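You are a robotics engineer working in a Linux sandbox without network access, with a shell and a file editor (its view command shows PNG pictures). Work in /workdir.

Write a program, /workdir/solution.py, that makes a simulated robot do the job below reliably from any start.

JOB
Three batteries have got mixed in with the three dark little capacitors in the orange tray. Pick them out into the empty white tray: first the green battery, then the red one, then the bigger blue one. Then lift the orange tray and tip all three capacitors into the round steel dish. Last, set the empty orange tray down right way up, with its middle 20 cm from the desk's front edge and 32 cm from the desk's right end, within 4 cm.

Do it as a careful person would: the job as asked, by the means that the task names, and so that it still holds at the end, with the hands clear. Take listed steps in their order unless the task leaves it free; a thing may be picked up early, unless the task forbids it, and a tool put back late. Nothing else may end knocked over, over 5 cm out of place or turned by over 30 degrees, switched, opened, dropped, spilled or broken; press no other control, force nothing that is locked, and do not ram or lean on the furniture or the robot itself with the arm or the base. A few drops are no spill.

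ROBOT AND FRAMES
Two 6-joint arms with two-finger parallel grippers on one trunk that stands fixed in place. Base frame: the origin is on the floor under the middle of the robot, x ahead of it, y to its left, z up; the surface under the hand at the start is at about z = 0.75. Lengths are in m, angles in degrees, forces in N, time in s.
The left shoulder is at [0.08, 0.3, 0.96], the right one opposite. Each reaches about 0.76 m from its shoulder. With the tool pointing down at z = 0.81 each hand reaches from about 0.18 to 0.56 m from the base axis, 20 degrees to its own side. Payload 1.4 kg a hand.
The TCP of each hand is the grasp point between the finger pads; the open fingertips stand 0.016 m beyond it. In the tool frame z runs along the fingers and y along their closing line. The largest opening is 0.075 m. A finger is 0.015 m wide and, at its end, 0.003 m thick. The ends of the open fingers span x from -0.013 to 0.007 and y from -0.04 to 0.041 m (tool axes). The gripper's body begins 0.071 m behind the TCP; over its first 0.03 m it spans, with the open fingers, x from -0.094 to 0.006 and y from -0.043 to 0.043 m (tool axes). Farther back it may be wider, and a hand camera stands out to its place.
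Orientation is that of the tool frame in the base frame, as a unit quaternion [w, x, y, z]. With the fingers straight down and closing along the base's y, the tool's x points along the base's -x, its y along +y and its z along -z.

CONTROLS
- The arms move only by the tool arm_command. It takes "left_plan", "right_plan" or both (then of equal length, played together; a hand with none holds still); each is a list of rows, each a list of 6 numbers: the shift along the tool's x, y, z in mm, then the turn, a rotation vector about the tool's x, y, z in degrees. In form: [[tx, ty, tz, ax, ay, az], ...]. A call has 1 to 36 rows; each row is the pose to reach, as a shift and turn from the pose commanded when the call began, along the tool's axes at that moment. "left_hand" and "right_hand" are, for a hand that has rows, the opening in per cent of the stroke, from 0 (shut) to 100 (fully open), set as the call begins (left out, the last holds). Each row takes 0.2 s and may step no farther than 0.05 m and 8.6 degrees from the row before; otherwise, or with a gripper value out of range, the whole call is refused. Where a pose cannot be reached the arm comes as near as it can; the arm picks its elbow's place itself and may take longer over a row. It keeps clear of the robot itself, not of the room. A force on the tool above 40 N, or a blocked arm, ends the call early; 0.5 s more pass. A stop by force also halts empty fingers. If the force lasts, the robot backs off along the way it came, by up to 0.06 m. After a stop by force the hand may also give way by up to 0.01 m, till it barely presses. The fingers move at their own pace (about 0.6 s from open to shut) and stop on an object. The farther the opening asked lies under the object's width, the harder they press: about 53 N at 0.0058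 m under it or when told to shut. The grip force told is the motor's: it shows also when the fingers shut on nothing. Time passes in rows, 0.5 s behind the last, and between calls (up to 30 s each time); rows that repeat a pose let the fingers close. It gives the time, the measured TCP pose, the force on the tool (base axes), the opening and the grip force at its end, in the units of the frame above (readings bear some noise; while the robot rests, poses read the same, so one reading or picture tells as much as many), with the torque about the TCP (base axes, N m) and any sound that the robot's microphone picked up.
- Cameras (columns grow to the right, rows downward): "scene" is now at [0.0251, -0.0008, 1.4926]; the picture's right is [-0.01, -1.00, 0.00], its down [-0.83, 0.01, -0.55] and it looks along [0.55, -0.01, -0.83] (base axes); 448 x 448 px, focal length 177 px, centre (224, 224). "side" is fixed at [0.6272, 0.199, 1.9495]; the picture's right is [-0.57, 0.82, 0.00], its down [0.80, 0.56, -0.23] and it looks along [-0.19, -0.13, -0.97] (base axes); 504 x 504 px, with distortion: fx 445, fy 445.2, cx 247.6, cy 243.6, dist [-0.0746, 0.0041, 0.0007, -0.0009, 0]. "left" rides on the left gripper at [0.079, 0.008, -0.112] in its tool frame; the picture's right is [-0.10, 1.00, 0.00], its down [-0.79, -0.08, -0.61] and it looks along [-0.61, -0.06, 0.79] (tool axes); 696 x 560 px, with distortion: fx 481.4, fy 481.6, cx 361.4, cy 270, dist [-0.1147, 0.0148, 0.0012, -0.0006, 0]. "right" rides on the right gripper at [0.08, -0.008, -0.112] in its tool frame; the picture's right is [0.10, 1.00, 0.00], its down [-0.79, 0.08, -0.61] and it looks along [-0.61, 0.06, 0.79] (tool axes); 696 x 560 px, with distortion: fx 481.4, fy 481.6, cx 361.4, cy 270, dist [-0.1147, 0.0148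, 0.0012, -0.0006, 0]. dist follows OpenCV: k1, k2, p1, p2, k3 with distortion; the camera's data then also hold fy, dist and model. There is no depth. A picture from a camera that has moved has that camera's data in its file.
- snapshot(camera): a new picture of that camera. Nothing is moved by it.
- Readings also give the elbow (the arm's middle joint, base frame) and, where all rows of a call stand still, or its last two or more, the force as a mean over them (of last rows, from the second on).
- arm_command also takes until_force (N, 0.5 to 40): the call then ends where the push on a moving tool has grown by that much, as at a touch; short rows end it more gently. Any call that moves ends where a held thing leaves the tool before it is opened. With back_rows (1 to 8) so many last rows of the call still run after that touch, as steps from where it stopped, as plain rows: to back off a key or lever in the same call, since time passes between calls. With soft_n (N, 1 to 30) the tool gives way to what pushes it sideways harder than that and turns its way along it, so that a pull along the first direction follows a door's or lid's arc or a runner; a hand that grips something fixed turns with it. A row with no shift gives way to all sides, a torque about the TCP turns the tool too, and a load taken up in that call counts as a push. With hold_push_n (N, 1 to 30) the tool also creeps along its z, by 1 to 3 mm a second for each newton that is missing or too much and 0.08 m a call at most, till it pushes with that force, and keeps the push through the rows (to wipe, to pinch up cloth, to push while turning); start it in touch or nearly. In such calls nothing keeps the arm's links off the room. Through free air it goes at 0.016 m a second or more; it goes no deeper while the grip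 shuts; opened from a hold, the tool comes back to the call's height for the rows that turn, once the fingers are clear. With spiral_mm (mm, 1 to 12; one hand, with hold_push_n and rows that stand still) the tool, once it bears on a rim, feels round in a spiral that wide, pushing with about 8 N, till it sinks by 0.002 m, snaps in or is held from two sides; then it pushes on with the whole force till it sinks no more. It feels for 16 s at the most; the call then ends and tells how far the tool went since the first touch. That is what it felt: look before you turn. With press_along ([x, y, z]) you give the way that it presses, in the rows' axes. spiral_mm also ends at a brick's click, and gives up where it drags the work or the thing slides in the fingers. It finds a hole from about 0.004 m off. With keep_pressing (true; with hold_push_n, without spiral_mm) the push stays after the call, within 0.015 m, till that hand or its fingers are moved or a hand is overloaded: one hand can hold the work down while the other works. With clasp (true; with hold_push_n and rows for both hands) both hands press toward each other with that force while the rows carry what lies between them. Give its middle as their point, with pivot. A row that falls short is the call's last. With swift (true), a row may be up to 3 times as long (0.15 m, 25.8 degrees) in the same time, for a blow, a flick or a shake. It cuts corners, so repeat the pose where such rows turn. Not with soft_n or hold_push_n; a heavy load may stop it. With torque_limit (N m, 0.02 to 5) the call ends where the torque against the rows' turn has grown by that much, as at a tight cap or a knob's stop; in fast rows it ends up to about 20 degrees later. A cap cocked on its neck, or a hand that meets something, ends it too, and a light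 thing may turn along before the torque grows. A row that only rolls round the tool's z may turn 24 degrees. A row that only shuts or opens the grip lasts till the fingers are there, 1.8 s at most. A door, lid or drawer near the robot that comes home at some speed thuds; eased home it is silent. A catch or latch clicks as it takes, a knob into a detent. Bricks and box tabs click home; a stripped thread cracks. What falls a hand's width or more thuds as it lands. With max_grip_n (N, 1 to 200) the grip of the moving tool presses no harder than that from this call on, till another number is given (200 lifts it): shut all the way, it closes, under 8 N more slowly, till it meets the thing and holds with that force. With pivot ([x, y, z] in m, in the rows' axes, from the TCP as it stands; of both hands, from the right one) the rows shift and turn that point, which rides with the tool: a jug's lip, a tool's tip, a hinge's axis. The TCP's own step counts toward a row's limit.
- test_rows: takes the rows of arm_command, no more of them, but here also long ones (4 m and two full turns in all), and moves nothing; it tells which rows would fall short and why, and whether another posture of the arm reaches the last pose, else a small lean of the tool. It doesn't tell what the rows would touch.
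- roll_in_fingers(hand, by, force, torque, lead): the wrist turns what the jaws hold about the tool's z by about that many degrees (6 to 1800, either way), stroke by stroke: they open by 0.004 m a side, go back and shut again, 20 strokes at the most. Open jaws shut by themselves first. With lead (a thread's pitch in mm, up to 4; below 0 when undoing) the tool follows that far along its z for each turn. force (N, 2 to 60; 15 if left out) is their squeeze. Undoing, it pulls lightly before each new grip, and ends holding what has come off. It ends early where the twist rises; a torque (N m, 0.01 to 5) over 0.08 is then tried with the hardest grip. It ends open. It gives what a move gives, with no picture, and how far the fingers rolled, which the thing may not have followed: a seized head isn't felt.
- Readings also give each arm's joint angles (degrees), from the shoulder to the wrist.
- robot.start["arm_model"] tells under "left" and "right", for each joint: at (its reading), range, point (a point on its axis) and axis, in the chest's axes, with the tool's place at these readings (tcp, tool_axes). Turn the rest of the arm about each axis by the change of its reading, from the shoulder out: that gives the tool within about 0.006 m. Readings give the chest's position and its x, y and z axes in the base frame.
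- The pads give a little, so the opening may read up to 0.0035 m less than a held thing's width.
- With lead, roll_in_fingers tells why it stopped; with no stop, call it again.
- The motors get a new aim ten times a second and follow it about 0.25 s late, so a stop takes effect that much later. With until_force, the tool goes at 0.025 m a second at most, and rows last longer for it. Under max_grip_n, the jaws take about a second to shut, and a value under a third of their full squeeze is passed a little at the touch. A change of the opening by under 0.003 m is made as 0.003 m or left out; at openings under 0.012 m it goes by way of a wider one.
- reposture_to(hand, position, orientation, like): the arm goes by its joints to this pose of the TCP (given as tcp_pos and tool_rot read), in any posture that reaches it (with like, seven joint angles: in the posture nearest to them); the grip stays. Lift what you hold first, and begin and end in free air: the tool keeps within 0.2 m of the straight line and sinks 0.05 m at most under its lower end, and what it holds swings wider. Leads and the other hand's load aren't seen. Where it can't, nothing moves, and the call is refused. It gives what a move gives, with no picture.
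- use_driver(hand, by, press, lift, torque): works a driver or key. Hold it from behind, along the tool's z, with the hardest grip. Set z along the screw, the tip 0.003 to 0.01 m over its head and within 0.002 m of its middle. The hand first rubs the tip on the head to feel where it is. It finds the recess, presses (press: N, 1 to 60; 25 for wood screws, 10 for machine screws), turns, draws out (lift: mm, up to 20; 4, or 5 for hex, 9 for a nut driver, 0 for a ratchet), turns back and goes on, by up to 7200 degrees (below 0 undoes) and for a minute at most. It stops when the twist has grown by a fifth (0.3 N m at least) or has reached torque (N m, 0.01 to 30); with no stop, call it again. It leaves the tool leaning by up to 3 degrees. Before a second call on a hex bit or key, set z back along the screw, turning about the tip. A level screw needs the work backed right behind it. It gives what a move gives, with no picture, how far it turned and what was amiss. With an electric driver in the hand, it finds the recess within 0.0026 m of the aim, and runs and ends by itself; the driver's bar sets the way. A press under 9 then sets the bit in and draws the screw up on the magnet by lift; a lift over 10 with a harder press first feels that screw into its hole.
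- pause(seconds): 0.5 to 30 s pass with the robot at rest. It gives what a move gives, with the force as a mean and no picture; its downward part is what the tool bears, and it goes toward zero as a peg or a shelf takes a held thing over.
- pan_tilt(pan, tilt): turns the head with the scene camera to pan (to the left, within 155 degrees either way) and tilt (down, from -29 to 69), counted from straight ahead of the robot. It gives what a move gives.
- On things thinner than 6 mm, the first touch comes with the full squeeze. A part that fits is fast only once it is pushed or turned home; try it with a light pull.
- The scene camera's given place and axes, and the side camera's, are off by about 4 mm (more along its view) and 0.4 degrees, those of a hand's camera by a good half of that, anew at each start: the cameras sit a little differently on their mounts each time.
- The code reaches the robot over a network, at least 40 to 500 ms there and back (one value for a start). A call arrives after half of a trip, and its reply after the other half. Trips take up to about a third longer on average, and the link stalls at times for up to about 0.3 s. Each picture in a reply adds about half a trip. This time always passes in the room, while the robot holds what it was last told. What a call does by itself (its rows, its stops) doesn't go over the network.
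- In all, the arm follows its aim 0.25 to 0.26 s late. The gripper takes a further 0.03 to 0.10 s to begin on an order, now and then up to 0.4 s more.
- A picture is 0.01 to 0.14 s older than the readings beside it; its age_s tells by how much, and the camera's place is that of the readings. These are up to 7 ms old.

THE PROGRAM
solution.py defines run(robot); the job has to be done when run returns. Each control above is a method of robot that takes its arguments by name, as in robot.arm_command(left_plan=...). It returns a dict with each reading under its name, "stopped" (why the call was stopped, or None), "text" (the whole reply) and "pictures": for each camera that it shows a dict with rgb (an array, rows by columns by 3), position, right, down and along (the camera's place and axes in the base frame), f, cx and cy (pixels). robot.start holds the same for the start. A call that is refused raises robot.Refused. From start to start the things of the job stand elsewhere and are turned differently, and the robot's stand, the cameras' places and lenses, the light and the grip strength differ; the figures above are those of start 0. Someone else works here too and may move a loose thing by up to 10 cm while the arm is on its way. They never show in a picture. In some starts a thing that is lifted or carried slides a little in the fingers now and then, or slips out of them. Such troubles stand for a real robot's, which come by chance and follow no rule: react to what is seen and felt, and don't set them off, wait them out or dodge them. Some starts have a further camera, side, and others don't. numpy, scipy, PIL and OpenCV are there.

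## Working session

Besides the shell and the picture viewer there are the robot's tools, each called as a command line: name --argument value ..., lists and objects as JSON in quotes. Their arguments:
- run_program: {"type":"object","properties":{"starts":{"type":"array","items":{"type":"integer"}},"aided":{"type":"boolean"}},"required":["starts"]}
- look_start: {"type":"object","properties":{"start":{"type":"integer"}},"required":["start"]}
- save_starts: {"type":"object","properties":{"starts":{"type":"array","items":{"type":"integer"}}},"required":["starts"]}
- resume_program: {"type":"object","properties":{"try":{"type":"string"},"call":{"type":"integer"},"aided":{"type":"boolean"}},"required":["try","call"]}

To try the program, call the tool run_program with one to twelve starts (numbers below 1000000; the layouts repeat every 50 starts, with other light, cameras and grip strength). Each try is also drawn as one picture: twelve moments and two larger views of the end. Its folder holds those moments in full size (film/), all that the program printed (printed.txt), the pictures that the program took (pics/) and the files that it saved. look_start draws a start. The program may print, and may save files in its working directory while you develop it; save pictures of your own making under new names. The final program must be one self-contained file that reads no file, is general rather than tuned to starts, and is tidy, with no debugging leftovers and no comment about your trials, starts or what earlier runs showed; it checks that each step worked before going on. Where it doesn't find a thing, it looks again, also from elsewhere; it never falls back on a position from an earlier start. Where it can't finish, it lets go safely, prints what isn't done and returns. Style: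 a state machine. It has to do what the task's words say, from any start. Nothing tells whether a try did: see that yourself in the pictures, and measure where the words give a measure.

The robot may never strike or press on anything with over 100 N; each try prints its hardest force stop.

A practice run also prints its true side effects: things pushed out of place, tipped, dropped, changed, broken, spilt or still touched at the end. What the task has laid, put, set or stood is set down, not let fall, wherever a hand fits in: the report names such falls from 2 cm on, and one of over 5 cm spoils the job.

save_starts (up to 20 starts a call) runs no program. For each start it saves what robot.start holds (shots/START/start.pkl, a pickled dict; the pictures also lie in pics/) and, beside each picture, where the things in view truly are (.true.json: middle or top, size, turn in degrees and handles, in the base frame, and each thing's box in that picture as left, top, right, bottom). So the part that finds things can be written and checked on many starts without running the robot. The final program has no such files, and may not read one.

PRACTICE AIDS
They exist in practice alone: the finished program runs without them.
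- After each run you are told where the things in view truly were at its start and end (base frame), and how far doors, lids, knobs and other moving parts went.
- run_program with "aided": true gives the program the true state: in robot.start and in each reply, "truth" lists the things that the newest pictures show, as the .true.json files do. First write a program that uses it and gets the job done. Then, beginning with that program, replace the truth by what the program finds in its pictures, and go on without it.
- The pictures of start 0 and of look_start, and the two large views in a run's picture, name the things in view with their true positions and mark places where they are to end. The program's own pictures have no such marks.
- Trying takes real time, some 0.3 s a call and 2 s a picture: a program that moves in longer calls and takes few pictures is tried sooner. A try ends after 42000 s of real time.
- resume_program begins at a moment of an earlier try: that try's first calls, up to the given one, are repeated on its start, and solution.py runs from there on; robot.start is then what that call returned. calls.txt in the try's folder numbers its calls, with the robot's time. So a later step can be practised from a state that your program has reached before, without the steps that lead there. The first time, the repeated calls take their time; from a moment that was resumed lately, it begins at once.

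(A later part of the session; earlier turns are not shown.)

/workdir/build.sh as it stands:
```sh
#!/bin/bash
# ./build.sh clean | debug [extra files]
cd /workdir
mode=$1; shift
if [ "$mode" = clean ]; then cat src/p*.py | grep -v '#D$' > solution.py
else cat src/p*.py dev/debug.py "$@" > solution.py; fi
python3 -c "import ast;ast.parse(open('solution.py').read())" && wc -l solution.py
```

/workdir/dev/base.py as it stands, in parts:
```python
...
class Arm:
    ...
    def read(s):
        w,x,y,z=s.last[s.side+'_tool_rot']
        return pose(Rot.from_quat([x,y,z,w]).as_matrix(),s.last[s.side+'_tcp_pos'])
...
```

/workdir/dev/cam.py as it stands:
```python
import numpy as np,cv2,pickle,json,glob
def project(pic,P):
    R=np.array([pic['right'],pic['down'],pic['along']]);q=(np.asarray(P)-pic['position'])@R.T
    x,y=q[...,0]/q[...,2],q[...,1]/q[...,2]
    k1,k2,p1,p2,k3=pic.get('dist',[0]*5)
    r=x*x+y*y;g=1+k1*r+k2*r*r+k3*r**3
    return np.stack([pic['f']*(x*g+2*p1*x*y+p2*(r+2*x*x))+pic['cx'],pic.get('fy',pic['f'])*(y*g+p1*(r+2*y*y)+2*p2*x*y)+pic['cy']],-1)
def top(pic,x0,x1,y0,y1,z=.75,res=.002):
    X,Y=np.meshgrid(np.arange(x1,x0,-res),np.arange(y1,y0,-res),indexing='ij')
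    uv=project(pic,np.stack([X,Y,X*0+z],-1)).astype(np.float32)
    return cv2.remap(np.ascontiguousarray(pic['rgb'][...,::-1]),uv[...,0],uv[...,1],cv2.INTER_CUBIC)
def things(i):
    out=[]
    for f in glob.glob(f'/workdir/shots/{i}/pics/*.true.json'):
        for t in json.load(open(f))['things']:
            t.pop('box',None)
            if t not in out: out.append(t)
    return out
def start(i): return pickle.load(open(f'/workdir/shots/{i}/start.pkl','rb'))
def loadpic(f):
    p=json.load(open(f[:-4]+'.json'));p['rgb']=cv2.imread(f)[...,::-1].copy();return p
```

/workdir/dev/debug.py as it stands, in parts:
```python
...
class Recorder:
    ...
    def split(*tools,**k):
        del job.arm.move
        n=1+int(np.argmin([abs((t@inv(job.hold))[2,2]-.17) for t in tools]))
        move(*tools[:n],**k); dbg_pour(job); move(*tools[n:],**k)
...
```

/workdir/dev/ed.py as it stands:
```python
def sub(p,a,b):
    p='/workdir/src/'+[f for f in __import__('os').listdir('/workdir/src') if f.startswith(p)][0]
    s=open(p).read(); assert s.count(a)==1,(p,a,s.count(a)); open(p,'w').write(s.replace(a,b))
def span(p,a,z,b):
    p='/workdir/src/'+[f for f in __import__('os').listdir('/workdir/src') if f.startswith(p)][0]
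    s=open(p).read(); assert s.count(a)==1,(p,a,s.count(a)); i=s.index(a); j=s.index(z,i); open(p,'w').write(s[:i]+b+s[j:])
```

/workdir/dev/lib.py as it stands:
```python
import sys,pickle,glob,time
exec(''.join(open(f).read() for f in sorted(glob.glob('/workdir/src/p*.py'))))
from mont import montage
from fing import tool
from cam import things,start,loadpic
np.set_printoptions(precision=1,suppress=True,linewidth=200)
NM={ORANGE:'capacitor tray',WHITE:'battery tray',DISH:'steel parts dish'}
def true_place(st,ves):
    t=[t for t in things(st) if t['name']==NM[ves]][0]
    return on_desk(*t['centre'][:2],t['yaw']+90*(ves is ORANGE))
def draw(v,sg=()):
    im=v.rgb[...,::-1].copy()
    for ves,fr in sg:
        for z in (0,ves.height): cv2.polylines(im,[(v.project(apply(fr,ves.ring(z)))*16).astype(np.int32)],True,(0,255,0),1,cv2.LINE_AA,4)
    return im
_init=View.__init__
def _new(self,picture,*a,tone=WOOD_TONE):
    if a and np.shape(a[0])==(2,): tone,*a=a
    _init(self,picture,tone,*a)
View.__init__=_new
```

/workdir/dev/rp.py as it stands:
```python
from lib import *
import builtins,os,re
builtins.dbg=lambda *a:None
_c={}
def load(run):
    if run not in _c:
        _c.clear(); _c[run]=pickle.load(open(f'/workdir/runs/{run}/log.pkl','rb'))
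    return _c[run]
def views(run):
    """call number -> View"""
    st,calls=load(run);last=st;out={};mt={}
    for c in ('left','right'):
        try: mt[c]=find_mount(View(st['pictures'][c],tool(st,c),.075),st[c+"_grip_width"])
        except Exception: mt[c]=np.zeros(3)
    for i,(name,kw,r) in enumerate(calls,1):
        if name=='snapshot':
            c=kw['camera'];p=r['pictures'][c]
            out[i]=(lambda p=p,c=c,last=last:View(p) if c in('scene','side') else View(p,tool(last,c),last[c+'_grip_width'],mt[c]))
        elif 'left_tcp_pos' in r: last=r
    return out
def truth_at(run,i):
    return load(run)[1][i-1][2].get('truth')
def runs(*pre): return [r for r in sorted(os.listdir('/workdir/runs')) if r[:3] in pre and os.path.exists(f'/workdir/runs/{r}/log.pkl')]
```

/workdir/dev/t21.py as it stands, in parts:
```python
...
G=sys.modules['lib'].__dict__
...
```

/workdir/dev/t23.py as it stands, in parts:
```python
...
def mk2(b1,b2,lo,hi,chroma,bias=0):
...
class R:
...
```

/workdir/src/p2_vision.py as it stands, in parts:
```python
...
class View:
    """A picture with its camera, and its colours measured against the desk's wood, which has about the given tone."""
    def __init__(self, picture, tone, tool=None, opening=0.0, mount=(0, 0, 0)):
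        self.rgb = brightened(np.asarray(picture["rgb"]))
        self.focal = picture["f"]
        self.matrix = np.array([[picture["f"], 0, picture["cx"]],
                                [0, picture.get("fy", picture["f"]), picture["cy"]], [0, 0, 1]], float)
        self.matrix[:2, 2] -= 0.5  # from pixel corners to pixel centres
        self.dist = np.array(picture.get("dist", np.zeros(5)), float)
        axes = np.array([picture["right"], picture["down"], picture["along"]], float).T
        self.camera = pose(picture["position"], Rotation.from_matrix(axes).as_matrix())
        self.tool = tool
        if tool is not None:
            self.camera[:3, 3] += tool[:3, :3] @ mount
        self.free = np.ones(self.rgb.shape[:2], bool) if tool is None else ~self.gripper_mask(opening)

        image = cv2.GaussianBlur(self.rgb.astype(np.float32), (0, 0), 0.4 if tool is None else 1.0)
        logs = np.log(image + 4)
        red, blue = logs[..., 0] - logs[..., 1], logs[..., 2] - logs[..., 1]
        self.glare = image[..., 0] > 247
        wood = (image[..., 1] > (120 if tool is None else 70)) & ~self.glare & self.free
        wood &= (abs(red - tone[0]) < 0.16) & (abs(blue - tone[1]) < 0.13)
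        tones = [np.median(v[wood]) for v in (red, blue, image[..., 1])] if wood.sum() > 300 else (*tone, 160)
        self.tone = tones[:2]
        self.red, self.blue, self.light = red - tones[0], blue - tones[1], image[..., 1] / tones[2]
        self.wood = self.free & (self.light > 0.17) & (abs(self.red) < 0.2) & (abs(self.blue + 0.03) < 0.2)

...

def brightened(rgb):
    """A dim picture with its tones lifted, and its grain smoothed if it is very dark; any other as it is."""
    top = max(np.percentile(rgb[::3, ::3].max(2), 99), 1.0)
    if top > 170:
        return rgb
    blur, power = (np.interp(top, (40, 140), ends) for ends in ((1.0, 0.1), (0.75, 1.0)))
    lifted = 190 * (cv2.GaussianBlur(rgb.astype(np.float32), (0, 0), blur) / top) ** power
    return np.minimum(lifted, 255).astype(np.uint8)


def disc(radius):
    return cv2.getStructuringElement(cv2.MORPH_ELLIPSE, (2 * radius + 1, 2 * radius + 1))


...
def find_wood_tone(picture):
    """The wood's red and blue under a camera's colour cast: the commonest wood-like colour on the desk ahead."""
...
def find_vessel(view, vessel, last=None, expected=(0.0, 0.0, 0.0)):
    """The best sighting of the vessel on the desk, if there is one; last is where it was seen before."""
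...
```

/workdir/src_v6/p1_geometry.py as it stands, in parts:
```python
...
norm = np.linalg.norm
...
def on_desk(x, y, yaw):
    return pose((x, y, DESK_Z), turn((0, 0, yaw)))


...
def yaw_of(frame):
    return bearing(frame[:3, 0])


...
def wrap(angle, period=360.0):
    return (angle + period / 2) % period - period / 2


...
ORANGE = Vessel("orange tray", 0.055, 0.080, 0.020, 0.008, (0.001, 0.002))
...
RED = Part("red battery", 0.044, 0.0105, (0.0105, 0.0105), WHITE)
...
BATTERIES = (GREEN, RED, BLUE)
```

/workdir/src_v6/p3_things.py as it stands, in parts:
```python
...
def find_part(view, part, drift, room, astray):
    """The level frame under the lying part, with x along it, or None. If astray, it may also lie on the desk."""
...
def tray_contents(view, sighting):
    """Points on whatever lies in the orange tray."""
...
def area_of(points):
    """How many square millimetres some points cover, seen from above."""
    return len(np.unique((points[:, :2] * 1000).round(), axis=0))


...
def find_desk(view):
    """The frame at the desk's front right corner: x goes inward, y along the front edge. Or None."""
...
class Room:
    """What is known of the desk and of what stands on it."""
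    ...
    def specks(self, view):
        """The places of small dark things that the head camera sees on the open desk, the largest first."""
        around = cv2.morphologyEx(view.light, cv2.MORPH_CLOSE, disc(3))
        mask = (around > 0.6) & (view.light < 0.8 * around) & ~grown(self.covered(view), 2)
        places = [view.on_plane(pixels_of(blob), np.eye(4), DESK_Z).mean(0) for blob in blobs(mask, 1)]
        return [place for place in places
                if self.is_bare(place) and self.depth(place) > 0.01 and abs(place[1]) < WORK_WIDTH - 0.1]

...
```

```bash
cd /workdir && cat > dev/t24.py <<'E'
from t23 import *
ref={}
for name,f in dict(a=mk2(1,4,4,12,0),a5=mk2(1,5,4,12,0),r1=mk2(.1,4,4,12,0),r2=mk2(.1,4,4,20,0),r3=mk2(.1,5,4,16,0),r4=mk2(.1,5,6,12,0),r5=mk2(.1,3,4,30,0)).items():
    G['brightened']=f; out=[]; sc=[]
    for i in empty+[115,150,186,78]:
        v=V[i](); s=find_vessel(v,ORANGE); out.append(area_of(tray_contents(v,s))); sc.append(s.score)
    room=R(on_desk(.521,.099,0)); reds=[]; 
    for i in [i for i in L if i<81]:
        v=V[i](); fr=find_part(v,RED,np.eye(4),room,False); reds.append('-' if fr is None else 'R' if norm(fr[:2,3]-(.503,.1))<.015 else 'x')
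    v=V[7](); s=find_vessel(v,ORANGE); room=R(s.level)
    print(name,out,''.join(reds),round(min(sc),2),[np.r_[fr[:2,3]*1e3,wrap(yaw_of(fr),180)] for fr in [find_part(v,p,s.drift,room,False) for p in BATTERIES]])
E
dev/py t24.py
```

```text
[107, 142, 178, 214]
a [119, 0, 0, 3, 0, 22, 0, 1233] RRR--RR----------- 0.98 [array([503.4, 139.3,   0. ]), array([507. , 100.2,  -3. ]), array([515.3,  59.4,  -6. ])]
a5 [87, 0, 0, 5, 4, 10, 4, 1281] RRR--RR----------- 0.96 [array([506.5, 139.3,  -1. ]), array([507.1, 100. ,  -3. ]), array([516.4,  59.4,  -7. ])]
r1 [115, 0, 0, 8, 4, 18, 4, 1151] RRR--RR----------- 0.98 [array([504.1, 139.2,   0. ]), array([506.7, 100.1,  -3. ]), array([515. ,  59.4,  -5. ])]
r2 [118, 0, 0, 0, 10, 24, 0, 1254] RRR--RR----------- 0.97 [array([506.5, 139.6,  -1. ]), array([506. , 100.3,  -3. ]), array([515.2,  59.7,  -6. ])]
r3 [88, 4, 0, 0, 19, 13, 0, 1271] RRR--RR----------- 0.95 [array([506.4, 139.6,  -1. ]), array([507. , 100.1,  -3. ]), array([516. ,  59.6,  -6. ])]
r4 [87, 0, 0, 6, 11, 11, 3, 1263] RRR--RR----------- 0.96 [array([503.4, 139.6,   0. ]), array([506.9, 100.1,  -3. ]), array([515.1,  59.6,  -6. ])]
r5 [165, 46, 14, 31, 102, 74, 10, 1266] RRR--RR----------- 0.98 [array([506.8, 139.4,  -1. ]), array([506.2, 100.2,  -3. ]), array([515.9,  59.4,  -6. ])]
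```

```bash
cd /workdir && cat > dev/e3.py <<'E'
from ed import *
span('p2','def brightened(rgb):','def disc(radius):','''def brightened(rgb):
    """A dim picture as if it had been exposed longer, with the grain in its shadows smoothed; any other as it is."""
    top = max(int(np.percentile(rgb[::3, ::3].max(2), 99)), 1)
    if top > 170:
        return rgb
    blurred = cv2.GaussianBlur(rgb.astype(np.float32), (0, 0), 4)
    smooth = blurred + np.clip((blurred.max(2, keepdims=True) - 4) / 16, 0, 1) * (rgb - blurred)
    levels = np.arange(256)
    light = np.where(levels > 10, ((levels + 14) / 269) ** 2.4, levels / 3295)  # the sRGB curve
    return np.interp(np.interp(smooth, levels, light) * light[190] / light[top], light, levels).astype(np.uint8)


''')
E
dev/py e3.py && cat > dev/x_dim.py <<'E'


_plain_init, _plain_get = Recorder.__init__, Recorder.__getattr__
def _dim(picture, gain, rng):
    lv = np.arange(256); li = np.where(lv > 10, ((lv + 14) / 269) ** 2.4, lv / 3295)
    a = np.interp(li[np.asarray(picture['rgb'])] * gain, li, lv)
    picture['rgb'] = (a + rng.normal(0, 1.8, a.shape)).round().clip(0, 255).astype(np.uint8)
def _init(s, robot):
    _plain_init(s, robot)
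    seed = int(np.asarray(robot.start['pictures']['scene']['rgb']).sum())
    s.rng = np.random.default_rng(seed)
    s.dark = {c: float(np.exp(s.rng.uniform(np.log(0.025), np.log(0.3)))) for c in ('left', 'right', 'scene')}
    print('dark', {c: round(g, 3) for c, g in s.dark.items()})
    s.start = dict(robot.start, pictures={c: dict(p) for c, p in robot.start['pictures'].items()})
    for c, g in s.dark.items(): _dim(s.start['pictures'][c], g, s.rng)
def _get(s, name):
    call = _plain_get(s, name)
    def dimmed(**kw):
        reply = call(**kw)
        if name == 'snapshot': _dim(reply['pictures'][kw['camera']], s.dark[kw['camera']], s.rng)
        return reply
    return dimmed
Recorder.__init__, Recorder.__getattr__ = _init, _get
E
cat > dev/t25.py <<'E'
from rp import *
exec(open('x_dim.py').read().split('def _init')[0].split('Recorder.__getattr__')[1])
rng=np.random.default_rng(0)
for gain in (1,.3,.1,.03):
    n=0;ok=0;err=[];ge=[];sp=0;bad=[]
    for i in sorted(map(int,os.listdir('/workdir/shots')))[:60]:
        s=start(i); p=dict(s['pictures']['scene']); p0=dict(p)
        if gain<1: _dim(p,gain,rng)
        v=View(p,find_wood_tone(p)); d=find_desk(v); n+=1
        if d is None: bad.append((i,'desk')); continue
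        r=Room(v,d); ok+=len(r.places); sp+=len(r.specks(v))>0
        err+=[norm((f-true_place(s,k))[:2,3])*1e3 for k,f in r.places.items()]
        ge.append(norm(d[:2,3]-find_desk(View(p0,find_wood_tone(p0)))[:2,3])*1e3)
    print(gain,n,ok,bad,np.percentile(err,(50,95,100)),np.percentile(ge,(50,95,100)),sp)
E
dev/py t25.py
```

```text
Traceback (most recent call last):
  File "/workdir/dev/t25.py", line 12, in <module>
    err+=[norm((f-true_place(s,k))[:2,3])*1e3 for k,f in r.places.items()]
                  ~~~~~~~~~~^^^^^
  File "/workdir/dev/lib.py", line 9, in true_place
    t=[t for t in things(st) if t['name']==NM[ves]][0]
      ~~~~~~~~~~~~~~~~~~~~~~~~~~~~~~~~~~~~~~~~~~~~~^^^
IndexError: list index out of range
```

```bash
cd /workdir && sed -i 's/for k,f in r.places.items()\]/for k,f in r.places.items() if any(t["name"]==NM[k] for t in things(s))]/' dev/t25.py && dev/py t25.py
```

```text
Traceback (most recent call last):
  File "/workdir/dev/t25.py", line 14, in <module>
    print(gain,n,ok,bad,np.percentile(err,(50,95,100)),np.percentile(ge,(50,95,100)),sp)
                        ~~~~~~~~~~~~~^^^^^^^^^^^^^^^^^
IndexError: index -1 is out of bounds for axis 0 with size 0
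```

```bash
cd /workdir && grep -n -A8 'def things' dev/cam.py; sed -i 's/things(s))/things(i))/; s/true_place(s,k)/true_place(i,k)/' dev/t25.py && dev/py t25.py 2>&1 | tail -5
```

```text
12:def things(i):
13-    out=[]
14-    for f in glob.glob(f'/workdir/shots/{i}/pics/*.true.json'):
15-        for t in json.load(open(f))['things']:
16-            t.pop('box',None)
17-            if t not in out: out.append(t)
18-    return out
19-def start(i): return pickle.load(open(f'/workdir/shots/{i}/start.pkl','rb'))
20-def loadpic(f):
1 60 105 [(0, 'desk'), (7, 'desk'), (13, 'desk'), (21, 'desk'), (22, 'desk'), (23, 'desk'), (33, 'desk'), (38, 'desk'), (40, 'desk'), (49, 'desk'), (50, 'desk')] [  6.6  11.1 287.9] [0. 0. 0.] 49
0.3 60 113 [(0, 'desk'), (7, 'desk'), (13, 'desk'), (21, 'desk'), (22, 'desk'), (23, 'desk'), (28, 'desk'), (33, 'desk'), (38, 'desk'), (40, 'desk'), (49, 'desk'), (50, 'desk')] [  6.3  12.  451.8] [2.7 6.2 9.8] 48
0.1 60 115 [(0, 'desk'), (7, 'desk'), (13, 'desk'), (21, 'desk'), (22, 'desk'), (23, 'desk'), (28, 'desk'), (33, 'desk'), (38, 'desk'), (40, 'desk'), (49, 'desk'), (50, 'desk')] [  7.  442.9 491.2] [2.  6.2 9.7] 48
0.03 60 56 [(0, 'desk'), (7, 'desk'), (8, 'desk'), (13, 'desk'), (21, 'desk'), (22, 'desk'), (23, 'desk'), (28, 'desk'), (33, 'desk'), (38, 'desk'), (40, 'desk'), (41, 'desk'), (49, 'desk'), (50, 'desk')] [422.3 570.1 835.4] [ 2.3  7.5 10.1] 46
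```

```bash
cd /workdir && cat > dev/t25.py <<'E'
from rp import *
exec(open('x_dim.py').read().split('def _init')[0].split('Recorder.__getattr__')[1])
rng=np.random.default_rng(0)
P=[]
for run in runs('040','041','042','044'):
    st,calls=load(run); P.append([r['pictures']['scene'] for n,k,r in calls if n=='snapshot' and k['camera']=='scene'][0])
def room(p):
    v=View(p,find_wood_tone(p)); d=find_desk(v)
    return (None,0) if d is None else (lambda r:(r,len(r.specks(v))))(Room(v,d))
ref=[room(p) for p in P]
print(len(P),sum(len(r.places) for r,_ in ref),sum(s>0 for _,s in ref))
for gain in (.3,.1,.05,.03):
    ok=0;wrong=[];ge=[];sp=0;nod=0
    for p,(r0,_) in zip(P,ref):
        p=dict(p); _dim(p,gain,rng); r,s=room(p)
        if r is None: nod+=1; continue
        sp+=s>0; ge.append(norm((r.desk-r0.desk)[:2,3])*1e3)
        for k,f in r.places.items():
            if k in r0.places and norm((f-r0.places[k])[:2,3])>.025: wrong.append(k.name[0])
            else: ok+=1
    print(gain,'nodesk',nod,'ok',ok,'wrong',''.join(wrong),np.percentile(ge,(50,95,100)),sp)
E
dev/py t25.py 2>&1 | tail -5
```

```text
36 108 1
0.3 nodesk 0 ok 108 wrong  [1.6 4.  5.5] 1
0.1 nodesk 0 ok 104 wrong  [2.  4.1 5.5] 8
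0.05 nodesk 0 ok 71 wrong wwwwwwwwww [1.7 4.1 4.4] 32
0.03 nodesk 1 ok 27 wrong wwwwwwwwwwwwwwwwww [1.8 4.5 9.3] 35
```

```bash
cd /workdir && cat > dev/e4.py <<'E'
from ed import *
sub('p2','def brightened(rgb):','def brightened(rgb, blur):')
sub('p2','rgb.astype(np.float32), (0, 0), 4)','rgb.astype(np.float32), (0, 0), blur)')
sub('p2','brightened(np.asarray(picture["rgb"]))','brightened(np.asarray(picture["rgb"]), 1.0 if tool is None else 4.0)')
E
dev/py e4.py; dev/py t25.py 2>&1 | tail -5; sed -i 's/1.0 if tool is None else 4.0)/1.6 if tool is None else 4.0)/' src/p2*; dev/py t25.py 2>&1 | tail -4
```

```text
36 108 1
0.3 nodesk 0 ok 108 wrong  [1.6 4.  5.5] 1
0.1 nodesk 0 ok 105 wrong  [2.  4.1 5.5] 8
0.05 nodesk 0 ok 99 wrong www [1.8 4.1 4.4] 29
0.03 nodesk 0 ok 77 wrong wwwwww [1.7 5.6 9.3] 36
0.3 nodesk 0 ok 108 wrong  [1.6 4.  5.5] 1
0.1 nodesk 0 ok 104 wrong  [2.  4.1 5.5] 9
0.05 nodesk 0 ok 85 wrong wwwwwwww [1.8 4.1 4.4] 31
0.03 nodesk 0 ok 71 wrong wwwwwwwwwwwwww [1.6 4.4 9.3] 36
```

```bash
cd /workdir && sed -i 's/1.6 if tool is None else 4.0)/1.0 if tool is None else 4.0)/' src/p2* && sed -i "s/    print('dark'/    s.dark['scene'] = max(s.dark['scene'], 0.1)\n    print('dark'/; s/np.log(0.3)/np.log(0.15)/" dev/x_dim.py && ./build.sh debug dev/x_dim.py
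```

```text
1831 solution.py
```

run_program --starts '[400,401,402,403]'

```text
start 400: the program ran to its end; ended at 174 s after 108 calls; force stops 0; side effects: none; picture: runs/049_start400/film.png
truly, at the start (base frame, m): small battery middle [0.505, 0.24, 0.759], turned 0.0 degrees; battery tray middle [0.516, 0.413, 0.758], turned -27.0 degrees; small battery middle [0.505, 0.2, 0.759], turned 0.0 degrees; aa battery middle [0.505, 0.16, 0.761], turned 0.0 degrees; capacitor tray middle [0.52, 0.2, 0.76], turned -90.0 degrees; steel parts dish middle [0.468, 0.028, 0.771], turned 178.0 degrees; capacitor middle [0.555, 0.249, 0.759], turned -90.0 degrees; capacitor middle [0.555, 0.164, 0.76], turned -90.0 degrees; bare desk strip top [0.48, 0.07, 0.75], turned -90.0 degrees; power resistor middle [0.686, -0.308, 0.758], turned -84.0 degrees; glass fuse middle [0.692, -0.202, 0.757], turned -98.0 degrees; precision screwdriver middle [0.723, -0.421, 0.756], turned -6.0 degrees; power resistor middle [0.73, -0.31, 0.758], turned -89.0 degrees; parts tray middle [0.735, -0.27, 0.758], turned -92.0 degrees; blown fuse middle [0.732, -0.204, 0.757], turned -88.0 degrees; precision screwdriver middle [0.733, -0.454, 0.756], turned 3.0 degrees
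truly, at the end (base frame, m): small battery middle [0.51, 0.449, 0.759], turned 2.0 degrees; battery tray middle [0.516, 0.413, 0.758], turned -27.0 degrees; small battery middle [0.511, 0.407, 0.759], turned 1.0 degrees; aa battery middle [0.504, 0.369, 0.761], turned -13.0 degrees; capacitor tray middle [0.545, -0.167, 0.76], turned -89.0 degrees; steel parts dish middle [0.468, 0.028, 0.771], turned 178.0 degrees; capacitor middle [0.442, 0.051, 0.769], turned -150.0 degrees; capacitor middle [0.468, 0.021, 0.768], turned 1.0 degrees; capacitor middle [0.476, 0.072, 0.77], turned -15.0 degrees; bare desk strip top [0.48, 0.07, 0.75], turned -90.0 degrees
dark {'left': 0.058, 'right': 0.049, 'scene': 0.1}
off goal [-5.5 17.7]
The job is done.

start 401: the program ran to its end; ended at 486 s after 243 calls; force stops 0; side effects: none; picture: runs/049_start401/film.png
truly, at the start (base frame, m): small battery middle [0.455, 0.14, 0.759], turned 0.0 degrees; battery tray middle [0.453, 0.36, 0.758], turned 106.0 degrees; small battery middle [0.455, 0.1, 0.759], turned 0.0 degrees; aa battery middle [0.455, 0.06, 0.761], turned 0.0 degrees; capacitor tray middle [0.47, 0.1, 0.76], turned -90.0 degrees; steel parts dish middle [0.41, -0.1, 0.771], turned -90.0 degrees; capacitor middle [0.505, 0.149, 0.759], turned -90.0 degrees; capacitor middle [0.508, 0.109, 0.758], turned -90.0 degrees; capacitor middle [0.505, 0.064, 0.76], turned -90.0 degrees; bare desk strip top [0.43, -0.03, 0.75], turned -90.0 degrees; glass fuse middle [0.642, -0.302, 0.757], turned -98.0 degrees; power resistor middle [0.636, -0.408, 0.758], turned -84.0 degrees; blown fuse middle [0.682, -0.304, 0.757], turned -88.0 degrees; parts tray middle [0.685, -0.37, 0.758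], turned -92.0 degrees; power resistor middle [0.68, -0.41, 0.758], turned -89.0 degrees; precision screwdriver middle [0.673, -0.521, 0.756], turned -6.0 degrees
truly, at the end (base frame, m): small battery middle [0.456, 0.395, 0.759], turned 0.0 degrees; battery tray middle [0.453, 0.36, 0.758], turned 106.0 degrees; small battery middle [0.446, 0.358, 0.759], turned 0.0 degrees; aa battery middle [0.442, 0.325, 0.761], turned 0.0 degrees; capacitor tray middle [0.497, -0.293, 0.76], turned -87.0 degrees; steel parts dish middle [0.463, -0.119, 0.771], turned -84.0 degrees; capacitor middle [0.427, -0.123, 0.769], turned 169.0 degrees; capacitor middle [0.431, -0.162, 0.77], turned -20.0 degrees; bare desk strip top [0.43, -0.03, 0.75], turned -90.0 degrees; plastic jug middle [0.534, 0.637, 0.818], turned -10.0 degrees; computer power button middle [0.605, 0.497, 1.121], slid to -0.0 (shut 0.0, open 0.002)
truly, parts that move: computer power button slides from 0 (shut) to 2 (open) mm: -0 at the start, -0 to -0 on the way, -0 at the end
dark {'left': 0.126, 'right': 0.131, 'scene': 0.1}
off goal [-3.4 -9.9]
The job is done.

start 402: the program ran to its end; ended at 225 s after 139 calls; force stops 0; side effects: none; picture: runs/049_start402/film.png
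truly, at the start (base frame, m): small battery middle [0.555, 0.19, 0.759], turned 0.0 degrees; battery tray middle [0.57, 0.383, 0.758], turned 28.0 degrees; small battery middle [0.555, 0.15, 0.759], turned 0.0 degrees; aa battery middle [0.555, 0.11, 0.761], turned 0.0 degrees; capacitor tray middle [0.57, 0.15, 0.76], turned -90.0 degrees; steel parts dish middle [0.563, -0.029, 0.771], turned 99.0 degrees; capacitor middle [0.605, 0.199, 0.759], turned -90.0 degrees; capacitor middle [0.605, 0.114, 0.76], turned -90.0 degrees; bare desk strip top [0.53, 0.02, 0.75], turned -90.0 degrees; power resistor middle [0.736, -0.358, 0.758], turned -84.0 degrees; glass fuse middle [0.742, -0.252, 0.757], turned -98.0 degrees; power resistor middle [0.78, -0.36, 0.758], turned -89.0 degrees; parts tray middle [0.785, -0.32, 0.758], turned -92.0 degrees; precision screwdriver middle [0.773, -0.471, 0.756], turned -6.0 degrees; case screw middle [0.752, 0.108, 0.756], turned 50.0 degrees; precision screwdriver middle [0.783, -0.504, 0.756], turned 3.0 degrees
truly, at the end (base frame, m): small battery middle [0.569, 0.418, 0.759], turned -4.0 degrees; battery tray middle [0.57, 0.383, 0.758], turned 28.0 degrees; small battery middle [0.561, 0.386, 0.759], turned -4.0 degrees; aa battery middle [0.558, 0.346, 0.761], turned 175.0 degrees; capacitor tray middle [0.605, -0.23, 0.76], turned -89.0 degrees; steel parts dish middle [0.564, -0.009, 0.771], turned 70.0 degrees; capacitor middle [0.561, -0.029, 0.769], turned -2.0 degrees; capacitor middle [0.575, -0.009, 0.768], turned -7.0 degrees; capacitor middle [0.604, 0.006, 0.77], turned -64.0 degrees; bare desk strip top [0.53, 0.02, 0.75], turned -90.0 degrees
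truly, parts that move: computer power button slides from 0 (shut) to 2 (open) mm: -0 at the start, -0 to -0 on the way, -0 at the end
dark {'left': 0.111, 'right': 0.09, 'scene': 0.1}
off goal [2.9 0.5]
The job is done.

start 403: the program ran to its end; ended at 230 s after 136 calls; force stops 0; side effects: none; picture: runs/049_start403/film.png
truly, at the start (base frame, m): small battery middle [0.555, 0.19, 0.759], turned 0.0 degrees; battery tray middle [0.575, 0.369, 0.758], turned 96.0 degrees; small battery middle [0.555, 0.15, 0.759], turned 0.0 degrees; aa battery middle [0.555, 0.11, 0.761], turned 0.0 degrees; capacitor tray middle [0.57, 0.15, 0.76], turned -90.0 degrees; steel parts dish middle [0.547, -0.06, 0.771], turned -90.0 degrees; capacitor middle [0.605, 0.199, 0.759], turned -90.0 degrees; capacitor middle [0.605, 0.114, 0.76], turned -90.0 degrees; bare desk strip top [0.53, 0.02, 0.75], turned -90.0 degrees; power resistor middle [0.736, -0.358, 0.758], turned -84.0 degrees; glass fuse middle [0.742, -0.252, 0.757], turned -98.0 degrees; power resistor middle [0.78, -0.36, 0.758], turned -89.0 degrees; blown fuse middle [0.782, -0.254, 0.757], turned -88.0 degrees; parts tray middle [0.785, -0.32, 0.758], turned -92.0 degrees; precision screwdriver middle [0.773, -0.471, 0.756], turned -6.0 degrees; case screw middle [0.752, 0.108, 0.756], turned 50.0 degrees
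truly, at the end (base frame, m): small battery middle [0.568, 0.408, 0.759], turned 2.0 degrees; battery tray middle [0.576, 0.369, 0.758], turned 96.0 degrees; small battery middle [0.569, 0.373, 0.759], turned 2.0 degrees; aa battery middle [0.56, 0.34, 0.761], turned 2.0 degrees; capacitor tray middle [0.61, -0.235, 0.76], turned -77.0 degrees; steel parts dish middle [0.547, -0.06, 0.771], turned -90.0 degrees; capacitor middle [0.539, -0.031, 0.769], turned 2.0 degrees; capacitor middle [0.514, -0.057, 0.768], turned -32.0 degrees; capacitor middle [0.579, -0.044, 0.77], turned 112.0 degrees; bare desk strip top [0.53, 0.02, 0.75], turned -90.0 degrees
truly, parts that move: computer power button slides from 0 (shut) to 2 (open) mm: -0 at the start, -0 to -0 on the way, -0 at the end
dark {'left': 0.048, 'right': 0.147, 'scene': 0.1}
off goal [ 6.5 -7.2]
The job is done.
```

```bash
cd /workdir && echo 401; grep -v '^  #' runs/049_start401/dbg.txt | sed -n '/TAKE TRAY/,$p' | grep -v -E 'grip|miss|span' | cut -c1-150 | head -90; echo; echo 402; sed -n '/TAKE TRAY/,$p' runs/049_start402/dbg.txt | grep -E -A14 '^POUR|dish' | cut -c1-150 | head -60
```

```text
401
TAKE TRAY
   sight steel dish [ 467.8 -117.1] yaw 68.4 s0.99 d1.8 e[-0.5  2.7 -4.7] TRUE
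   sight orange tray [472.6 103.3] yaw 179.1 s0.99 d1.2 e[-0.9  3.7 -3.3] TRUE
   sight orange tray [471.2  98.8] yaw -0.3 s0.97 d2.4 e[-1.4  2.6 -1.5] TRUE
   held 0.97 [1.5 1.8 4.2] [-0.6 -0.3 -0.1]
POUR
   dish wood 0.0
   pour 0.4 8
   dish wood 0.0
   tipped 1027 1027
SET DOWN
   spot False [439.4  58.8] 90
   held 1.0 [-0.1 -0.9  1.6] [-0.4  0.1 -0.1]
CHECK TRAY
   sight orange tray [430.9  56.7] yaw 89.3 s1.00 d2.8 e[-0.9  3.2  0.1] TRUE
   contents 132
SEARCH
   sight steel dish [ 466.9 -114.1] yaw 35.9 s0.99 d1.1 e[-0.6  2.8 -3.2] TRUE
   parts TRUE
SURVEY
room [ 507.7 -281.6] [array([456.1, 359.9]), array([ 466.9, -114.1]), array([430.9,  56.7])] specks [[511.7 301.1 750. ]]
   parts r[449.9 355. ]0 g[459.6 390.8]1 b[455.4 322.9]-2 TRUE
TAKE TRAY
   sight steel dish [ 466.  -115.2] yaw 88.6 s0.99 d0.8 e[-0.5  2.8 -2.9] TRUE
   sight orange tray [434.1  55.7] yaw 88.8 s1.00 d1.3 e[-0.3  3.7 -2.1] TRUE
   sight orange tray [435.4  54.7] yaw 88.2 s1.00 d2.7 e[-0.   3.2 -7. ] TRUE
   held 1.0 [ 0.1 -0.1  3.7] [-0.  -0.9 -0.1]
POUR
   dish wood 0.0
   pour 0.4 8
   dish wood 0.0
   tipped 1041 14
SET DOWN
   spot False [439.4  58.8] 90
   held 0.92 [-0.2 -0.2  0.5] [-0.1 -0.2  0.3]
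CHECK TRAY
   sight orange tray [438.3  55.9] yaw 90.2 s1.00 d2.1 e[-0.6  3.4  0.3] TRUE
   contents 108
SEARCH
   sight steel dish [ 466.7 -113.7] yaw 92.2 s0.99 d1.1 e[-0.6  2.9 -3.1] TRUE
   parts TRUE
SURVEY
room [ 507.7 -281.6] [array([456.1, 359.9]), array([ 466.7, -113.7]), array([438.3,  55.9])] specks []
TAKE TRAY
   sight steel dish [ 465.4 -115.7] yaw 87.5 s0.99 d0.7 e[-0.5  2.7 -3.1] TRUE
   sight orange tray [441.6  57.4] yaw 89.8 s1.00 d1.2 e[-0.5  3.6 -2.4] TRUE
   sight orange tray [440.9  53.2] yaw 89.7 s0.98 d3.5 e[-0.9  2.7 -2.3] TRUE
   held 1.0 [1.6 2.1 0.1] [-0.6  1.  -0.2]
POUR
   dish wood 0.0
   pour 0.8 10
   dish wood 0.0
   tipped 1087 46
SET DOWN
   spot False [419.5  78.9] 180
   held 1.0 [ 1.1 -0.2 -1. ] [-1.2  0.9 -0.6]
CHECK TRAY
   sight orange tray [426.1  76.4] yaw 178.4 s0.99 d2.2 e[-0.6  4.5  0.2] TRUE
   contents 33
SEARCH
   sight steel dish [ 466.4 -114.8] yaw 91.8 s0.99 d1.2 e[-0.6  3.  -2.9] TRUE
   parts TRUE
SURVEY
room [ 507.7 -281.6] [array([456.1, 359.9]), array([ 466.4, -114.8]), array([426.1,  76.4])] specks []
TAKE TRAY
   sight steel dish [ 465.4 -115.9] yaw 41.2 s0.99 d0.8 e[-0.3  2.6 -2.9] TRUE
   sight orange tray [426.   76.4] yaw 177.6 s0.99 d1.2 e[-0.6  3.9 -2.7] TRUE
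   sight orange tray [426.2  75.3] yaw 176.9 s0.99 d3.0 e[-0.4  4.2 -6.6] TRUE
   held 1.0 [-1.6 -0.3  1.4] [-0.6 -1.1  0.1]
POUR
   dish wood 0.0
   pour 0.8 9
   dish wood 0.0
   tipped 1101 14
SET DOWN
   spot False [439.5  78.8] -165
   held 1.0 [-0.2 -0.1  0.4] [0.  0.1 0.2]
CHECK TRAY
   sight orange tray [445.6  74. ] yaw 15.4 s1.00 d2.5 e[-1.1  2.9  2.2] TRUE
   contents 16
SEARCH
   sight steel dish [ 466.5 -114.7] yaw 40.6 s0.99 d1.1 e[-0.7  2.9 -3.5] TRUE
   parts TRUE
SURVEY
room [ 507.7 -281.6] [array([456.1, 359.9]), array([ 466.5, -114.7]), array([445.6,  74. ])] specks []
TAKE TRAY
   sight orange tray [449.5  65.3] yaw 12.4 s0.99 d1.7 e[-1.5  3.3 -1.6] TRUE
   sight orange tray [447.4  60.9] yaw 12.1 s1.00 d1.7 e[-2.3  4.1 -3.4] TRUE
   held 0.99 [-2.  -1.2  3.7] [-0.3 -0.5 -0.5]
SET DOWN

402
   sight steel dish [564.3 -43.4] yaw 39.4 s0.99 d1.0 e[-4.1 -5.3  8.8] TRUE
  #74 l n7 t106.6 aim[505.8 154.3 871.3] lag[-3.4  0.  -6.4] [0.6 0.9 0.3] w74.9 F[ 1.1 -0.7 -1.6] m44 
  #75 snap left
   sight orange tray [574.5 147.5] yaw 4.4 s0.98 d1.3 e[-2.9 -4.7  8.6] TRUE
   span [-81.4 -76.7  48.3  50. ]
   grip left 0.4 (array([-53.5,  17.2,  22.5]), array([-0. , -3.4, -9.4]))
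  #76 l n19 t111.8 aim[519.9 160.6 816. ] lag[-2.4 -0.5 -3.6] [ 0.7  0.3 -0.6] w26.6 F[ 0.  -0.5 -1. ] m18 
  #77 snap left
   sight orange tray [573.7 152.5] yaw 4.4 s1.00 d1.2 e[ 0.3 -3.7  3.5] TRUE
  #78 l n5 t113.9 aim[521.7 165.8 791.2] lag[ 3.5 -1.3  9.2] [-0.  -0.9 -0.1] w26.6 F[-0.3  0.   0.9] m18 
  #79 l n6 t115.7 aim[518.1 167.  762.2] lag[ 3.6 -2.1 12.9] [-0.4 -1.1 -0.2] w26.6 F[-4.2 -0.4  4. ] m18 
   miss [ 0.  -0.9 -1.1]
  #80 l n2 t116.7 aim[518.1 167.  777.1] lag[ 1.5 -2.2 -0.4] [-0.4 -0.4 -0.2] w26.6 F[ 1.7 -0.3 -1. ] m18 
  #81 l n2 t117.7 aim[518.1 167.  779.1] lag[ 0.3 -1.7 -2.4] [-0.4 -0.1 -0.1] w26.6 F[ 0.3  0.2 -1.5] m18 
  #82 l n2 t118.8 aim[518.1 167.  781.1] lag[-0.6 -1.8 -4. ] [-0.3  0.1 -0.2] w26.6 F[ 1.1 -0.1 -2. ] m18 
--
POUR
  #90 snap scene
   dish wood 0.007
   pour 0.4 7
  #91 l n36 t135.5 aim[625.9 -22.7 908.1] lag[4.1 2.6 4.3] [ 0.1 -0.8  0.7] w2.3 F[12.5 -5.1  3.9] m17 
  #92 l n1 t136.3 aim[625.9 -22.7 908.1] lag[4.8 2.3 5. ] [ 0.  -1.1  0.6] w2.3 F[12.7 -5.8  4.6] m17 
  #93 snap scene
   dish wood 0.0
  #94 l n34 t143.9 aim[604.6  14.5 888.8] lag[-0.4 -2.2  8.8] [-0.1 -1.3 -0.2] w2.3 F[-5.7 -0.4  3.7] m9 
  #95 l n9 t146.3 aim[604.6  14.5 888.8] lag[ 1.4 -2.6  8.9] [-0.1 -1.2  0. ] w2.3 F[-6.   0.4  3.7] m9 
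  #96 l n12 t149.4 aim[625.9 -22.7 919.6] lag[-2.2  3.9 -6.4] [ 0.6  0.7 -0.2] w2.3 F[-11.5   6.9  -3. ] m14 
   tipped 984 984
SET DOWN
   spot False [512.3 166. ] 0
  #97 l n26 t159.6 aim[458.4 183.6 813.9] lag[0.8 2.5 3.4] [ 0.9 -0.6 -0.6] w2.3 F[-0.9 -1.4  1.6] m25 
  #98 snap left
   held 1.0 [-0.6 -0.   0.9] [-0.3  0.3 -0. ]
  #99 l n4 t161.6 aim[461.1 183.6 795. ] lag[0.  1.6 2.2] [ 0.4 -0.2 -0.1] w2.3 F[0.8 0.4 1.1] m25 
  #100 l n6 t163.4 aim[461. 182. 770.] lag[-0.7  2.   7.2] [ 0.5  0.  -0.1] w2.3 F[-3.9  0.   4. ] m25 
  #101 l n2 t164.4 aim[461. 182. 765.] lag[-0.6  1.9 11.7] [ 0.5  0.  -0.1] w2.3 F[-5.4  0.4  7.1] m25 
   miss [-0.7  0.3 -3.3]
  #102 l n2 t165.5 aim[461.  182.  778.7] lag[-0.7  2.  -0.4] [ 0.5  0.  -0.1] w2.3 F[-2.2  0.7 -0.3] m25 
--
   sight steel dish [562.7 -24. ] yaw 43.6 s0.99 d1.1 e[-3.8 -5.  10.5] TRUE
   parts TRUE
SURVEY
  #109 l n15 t179.7 aim[220.  460.  950.5] lag[ 1.5 -0.9 -1.7] [ 0.3 -0.   0.1] w74.9 F[-1.1 -2.7 -1.1] m19 
  #110 snap scene
room [ 602.3 -234. ] [array([570.8, 387.4]), array([562.7, -24. ]), array([513.4, 160.9])] specks []
TAKE TRAY
   grip right 1.0 (array([ -8.5, -78.5,  20.5]), array([ 5.7,  0. , -8.2]))
  #111 r n23 t186.0 aim[433.4 127.4 850.1] lag[-0.2  0.8  5.1] [ 1.1 -0.2 -0.2] w74.9 F[-6.7 -6.8 -1. ] m22 
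  #112 snap right
   sight orange tray [507.8 182.4] yaw -4.8 s1.00 d0.9 e[ 3.7 -3.5 13.4] TRUE
   span [6.5 6.5 7.8 7.8]
   grip right 1.0 (array([-33.5, -78.5,  20.5]), array([ 5.7,  0. , -8.2]))
  #113 r n6 t188.5 aim[467.7 107.  818.9] lag[-1.8  3.6  5.9] [ 0.7 -0.3  0.6] w26.2 F[-1.  -0.4  0.9] m14 
  #114 snap right
```

```bash
cd /workdir && cat dev/dishend.py; ./build.sh debug; dev/py dishend.py 049_start401
```

```text
from rp import *
# the last hand picture of the dish in each run
tiles=[]
for run in sys.argv[1:]:
    txt=open(f'../runs/{run}/dbg.txt').read(); vs=views(run)
    k=re.findall(r'#(\d+) snap \w+\n   sight steel dish \[',txt)[-1]
    im=vs[int(k)]().rgb[...,::-1].copy(); cv2.putText(im,run,(5,20),0,.7,(0,0,255),2); tiles.append(cv2.resize(im,None,fx=.7,fy=.7))
cv2.imwrite('m1.png',np.hstack(tiles))
1807 solution.py
```

run_program --starts '[402]' --aided true

```text
start 402: the program ran to its end; ended at 229 s after 150 calls; force stops 0; side effects: none; picture: runs/050_start402/film.png
truly, at the start (base frame, m): small battery middle [0.555, 0.19, 0.759], turned 0.0 degrees; battery tray middle [0.57, 0.383, 0.758], turned 28.0 degrees; small battery middle [0.555, 0.15, 0.759], turned 0.0 degrees; aa battery middle [0.555, 0.11, 0.761], turned 0.0 degrees; capacitor tray middle [0.57, 0.15, 0.76], turned -90.0 degrees; steel parts dish middle [0.563, -0.029, 0.771], turned 99.0 degrees; capacitor middle [0.605, 0.199, 0.759], turned -90.0 degrees; capacitor middle [0.605, 0.114, 0.76], turned -90.0 degrees; bare desk strip top [0.53, 0.02, 0.75], turned -90.0 degrees; power resistor middle [0.736, -0.358, 0.758], turned -84.0 degrees; glass fuse middle [0.742, -0.252, 0.757], turned -98.0 degrees; power resistor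 middle [0.78, -0.36, 0.758], turned -89.0 degrees; parts tray middle [0.785, -0.32, 0.758], turned -92.0 degrees; precision screwdriver middle [0.773, -0.471, 0.756], turned -6.0 degrees; case screw middle [0.752, 0.108, 0.756], turned 50.0 degrees; precision screwdriver middle [0.783, -0.504, 0.756], turned 3.0 degrees
truly, at the end (base frame, m): small battery middle [0.568, 0.418, 0.759], turned -5.0 degrees; battery tray middle [0.57, 0.383, 0.758], turned 28.0 degrees; small battery middle [0.562, 0.384, 0.759], turned -4.0 degrees; aa battery middle [0.562, 0.351, 0.761], turned -5.0 degrees; capacitor tray middle [0.606, -0.234, 0.76], turned -88.0 degrees; steel parts dish middle [0.572, -0.028, 0.771], turned 89.0 degrees; capacitor middle [0.566, 0.004, 0.769], turned 11.0 degrees; capacitor middle [0.578, -0.027, 0.768], turned 33.0 degrees; capacitor middle [0.601, 0.018, 0.77], turned -43.0 degrees; bare desk strip top [0.53, 0.02, 0.75], turned -90.0 degrees
truly, parts that move: computer power button slides from 0 (shut) to 2 (open) mm: -0 at the start, -0 to -0 on the way, -0 at the end
off goal [3.9 1.8]
The job is done.
```

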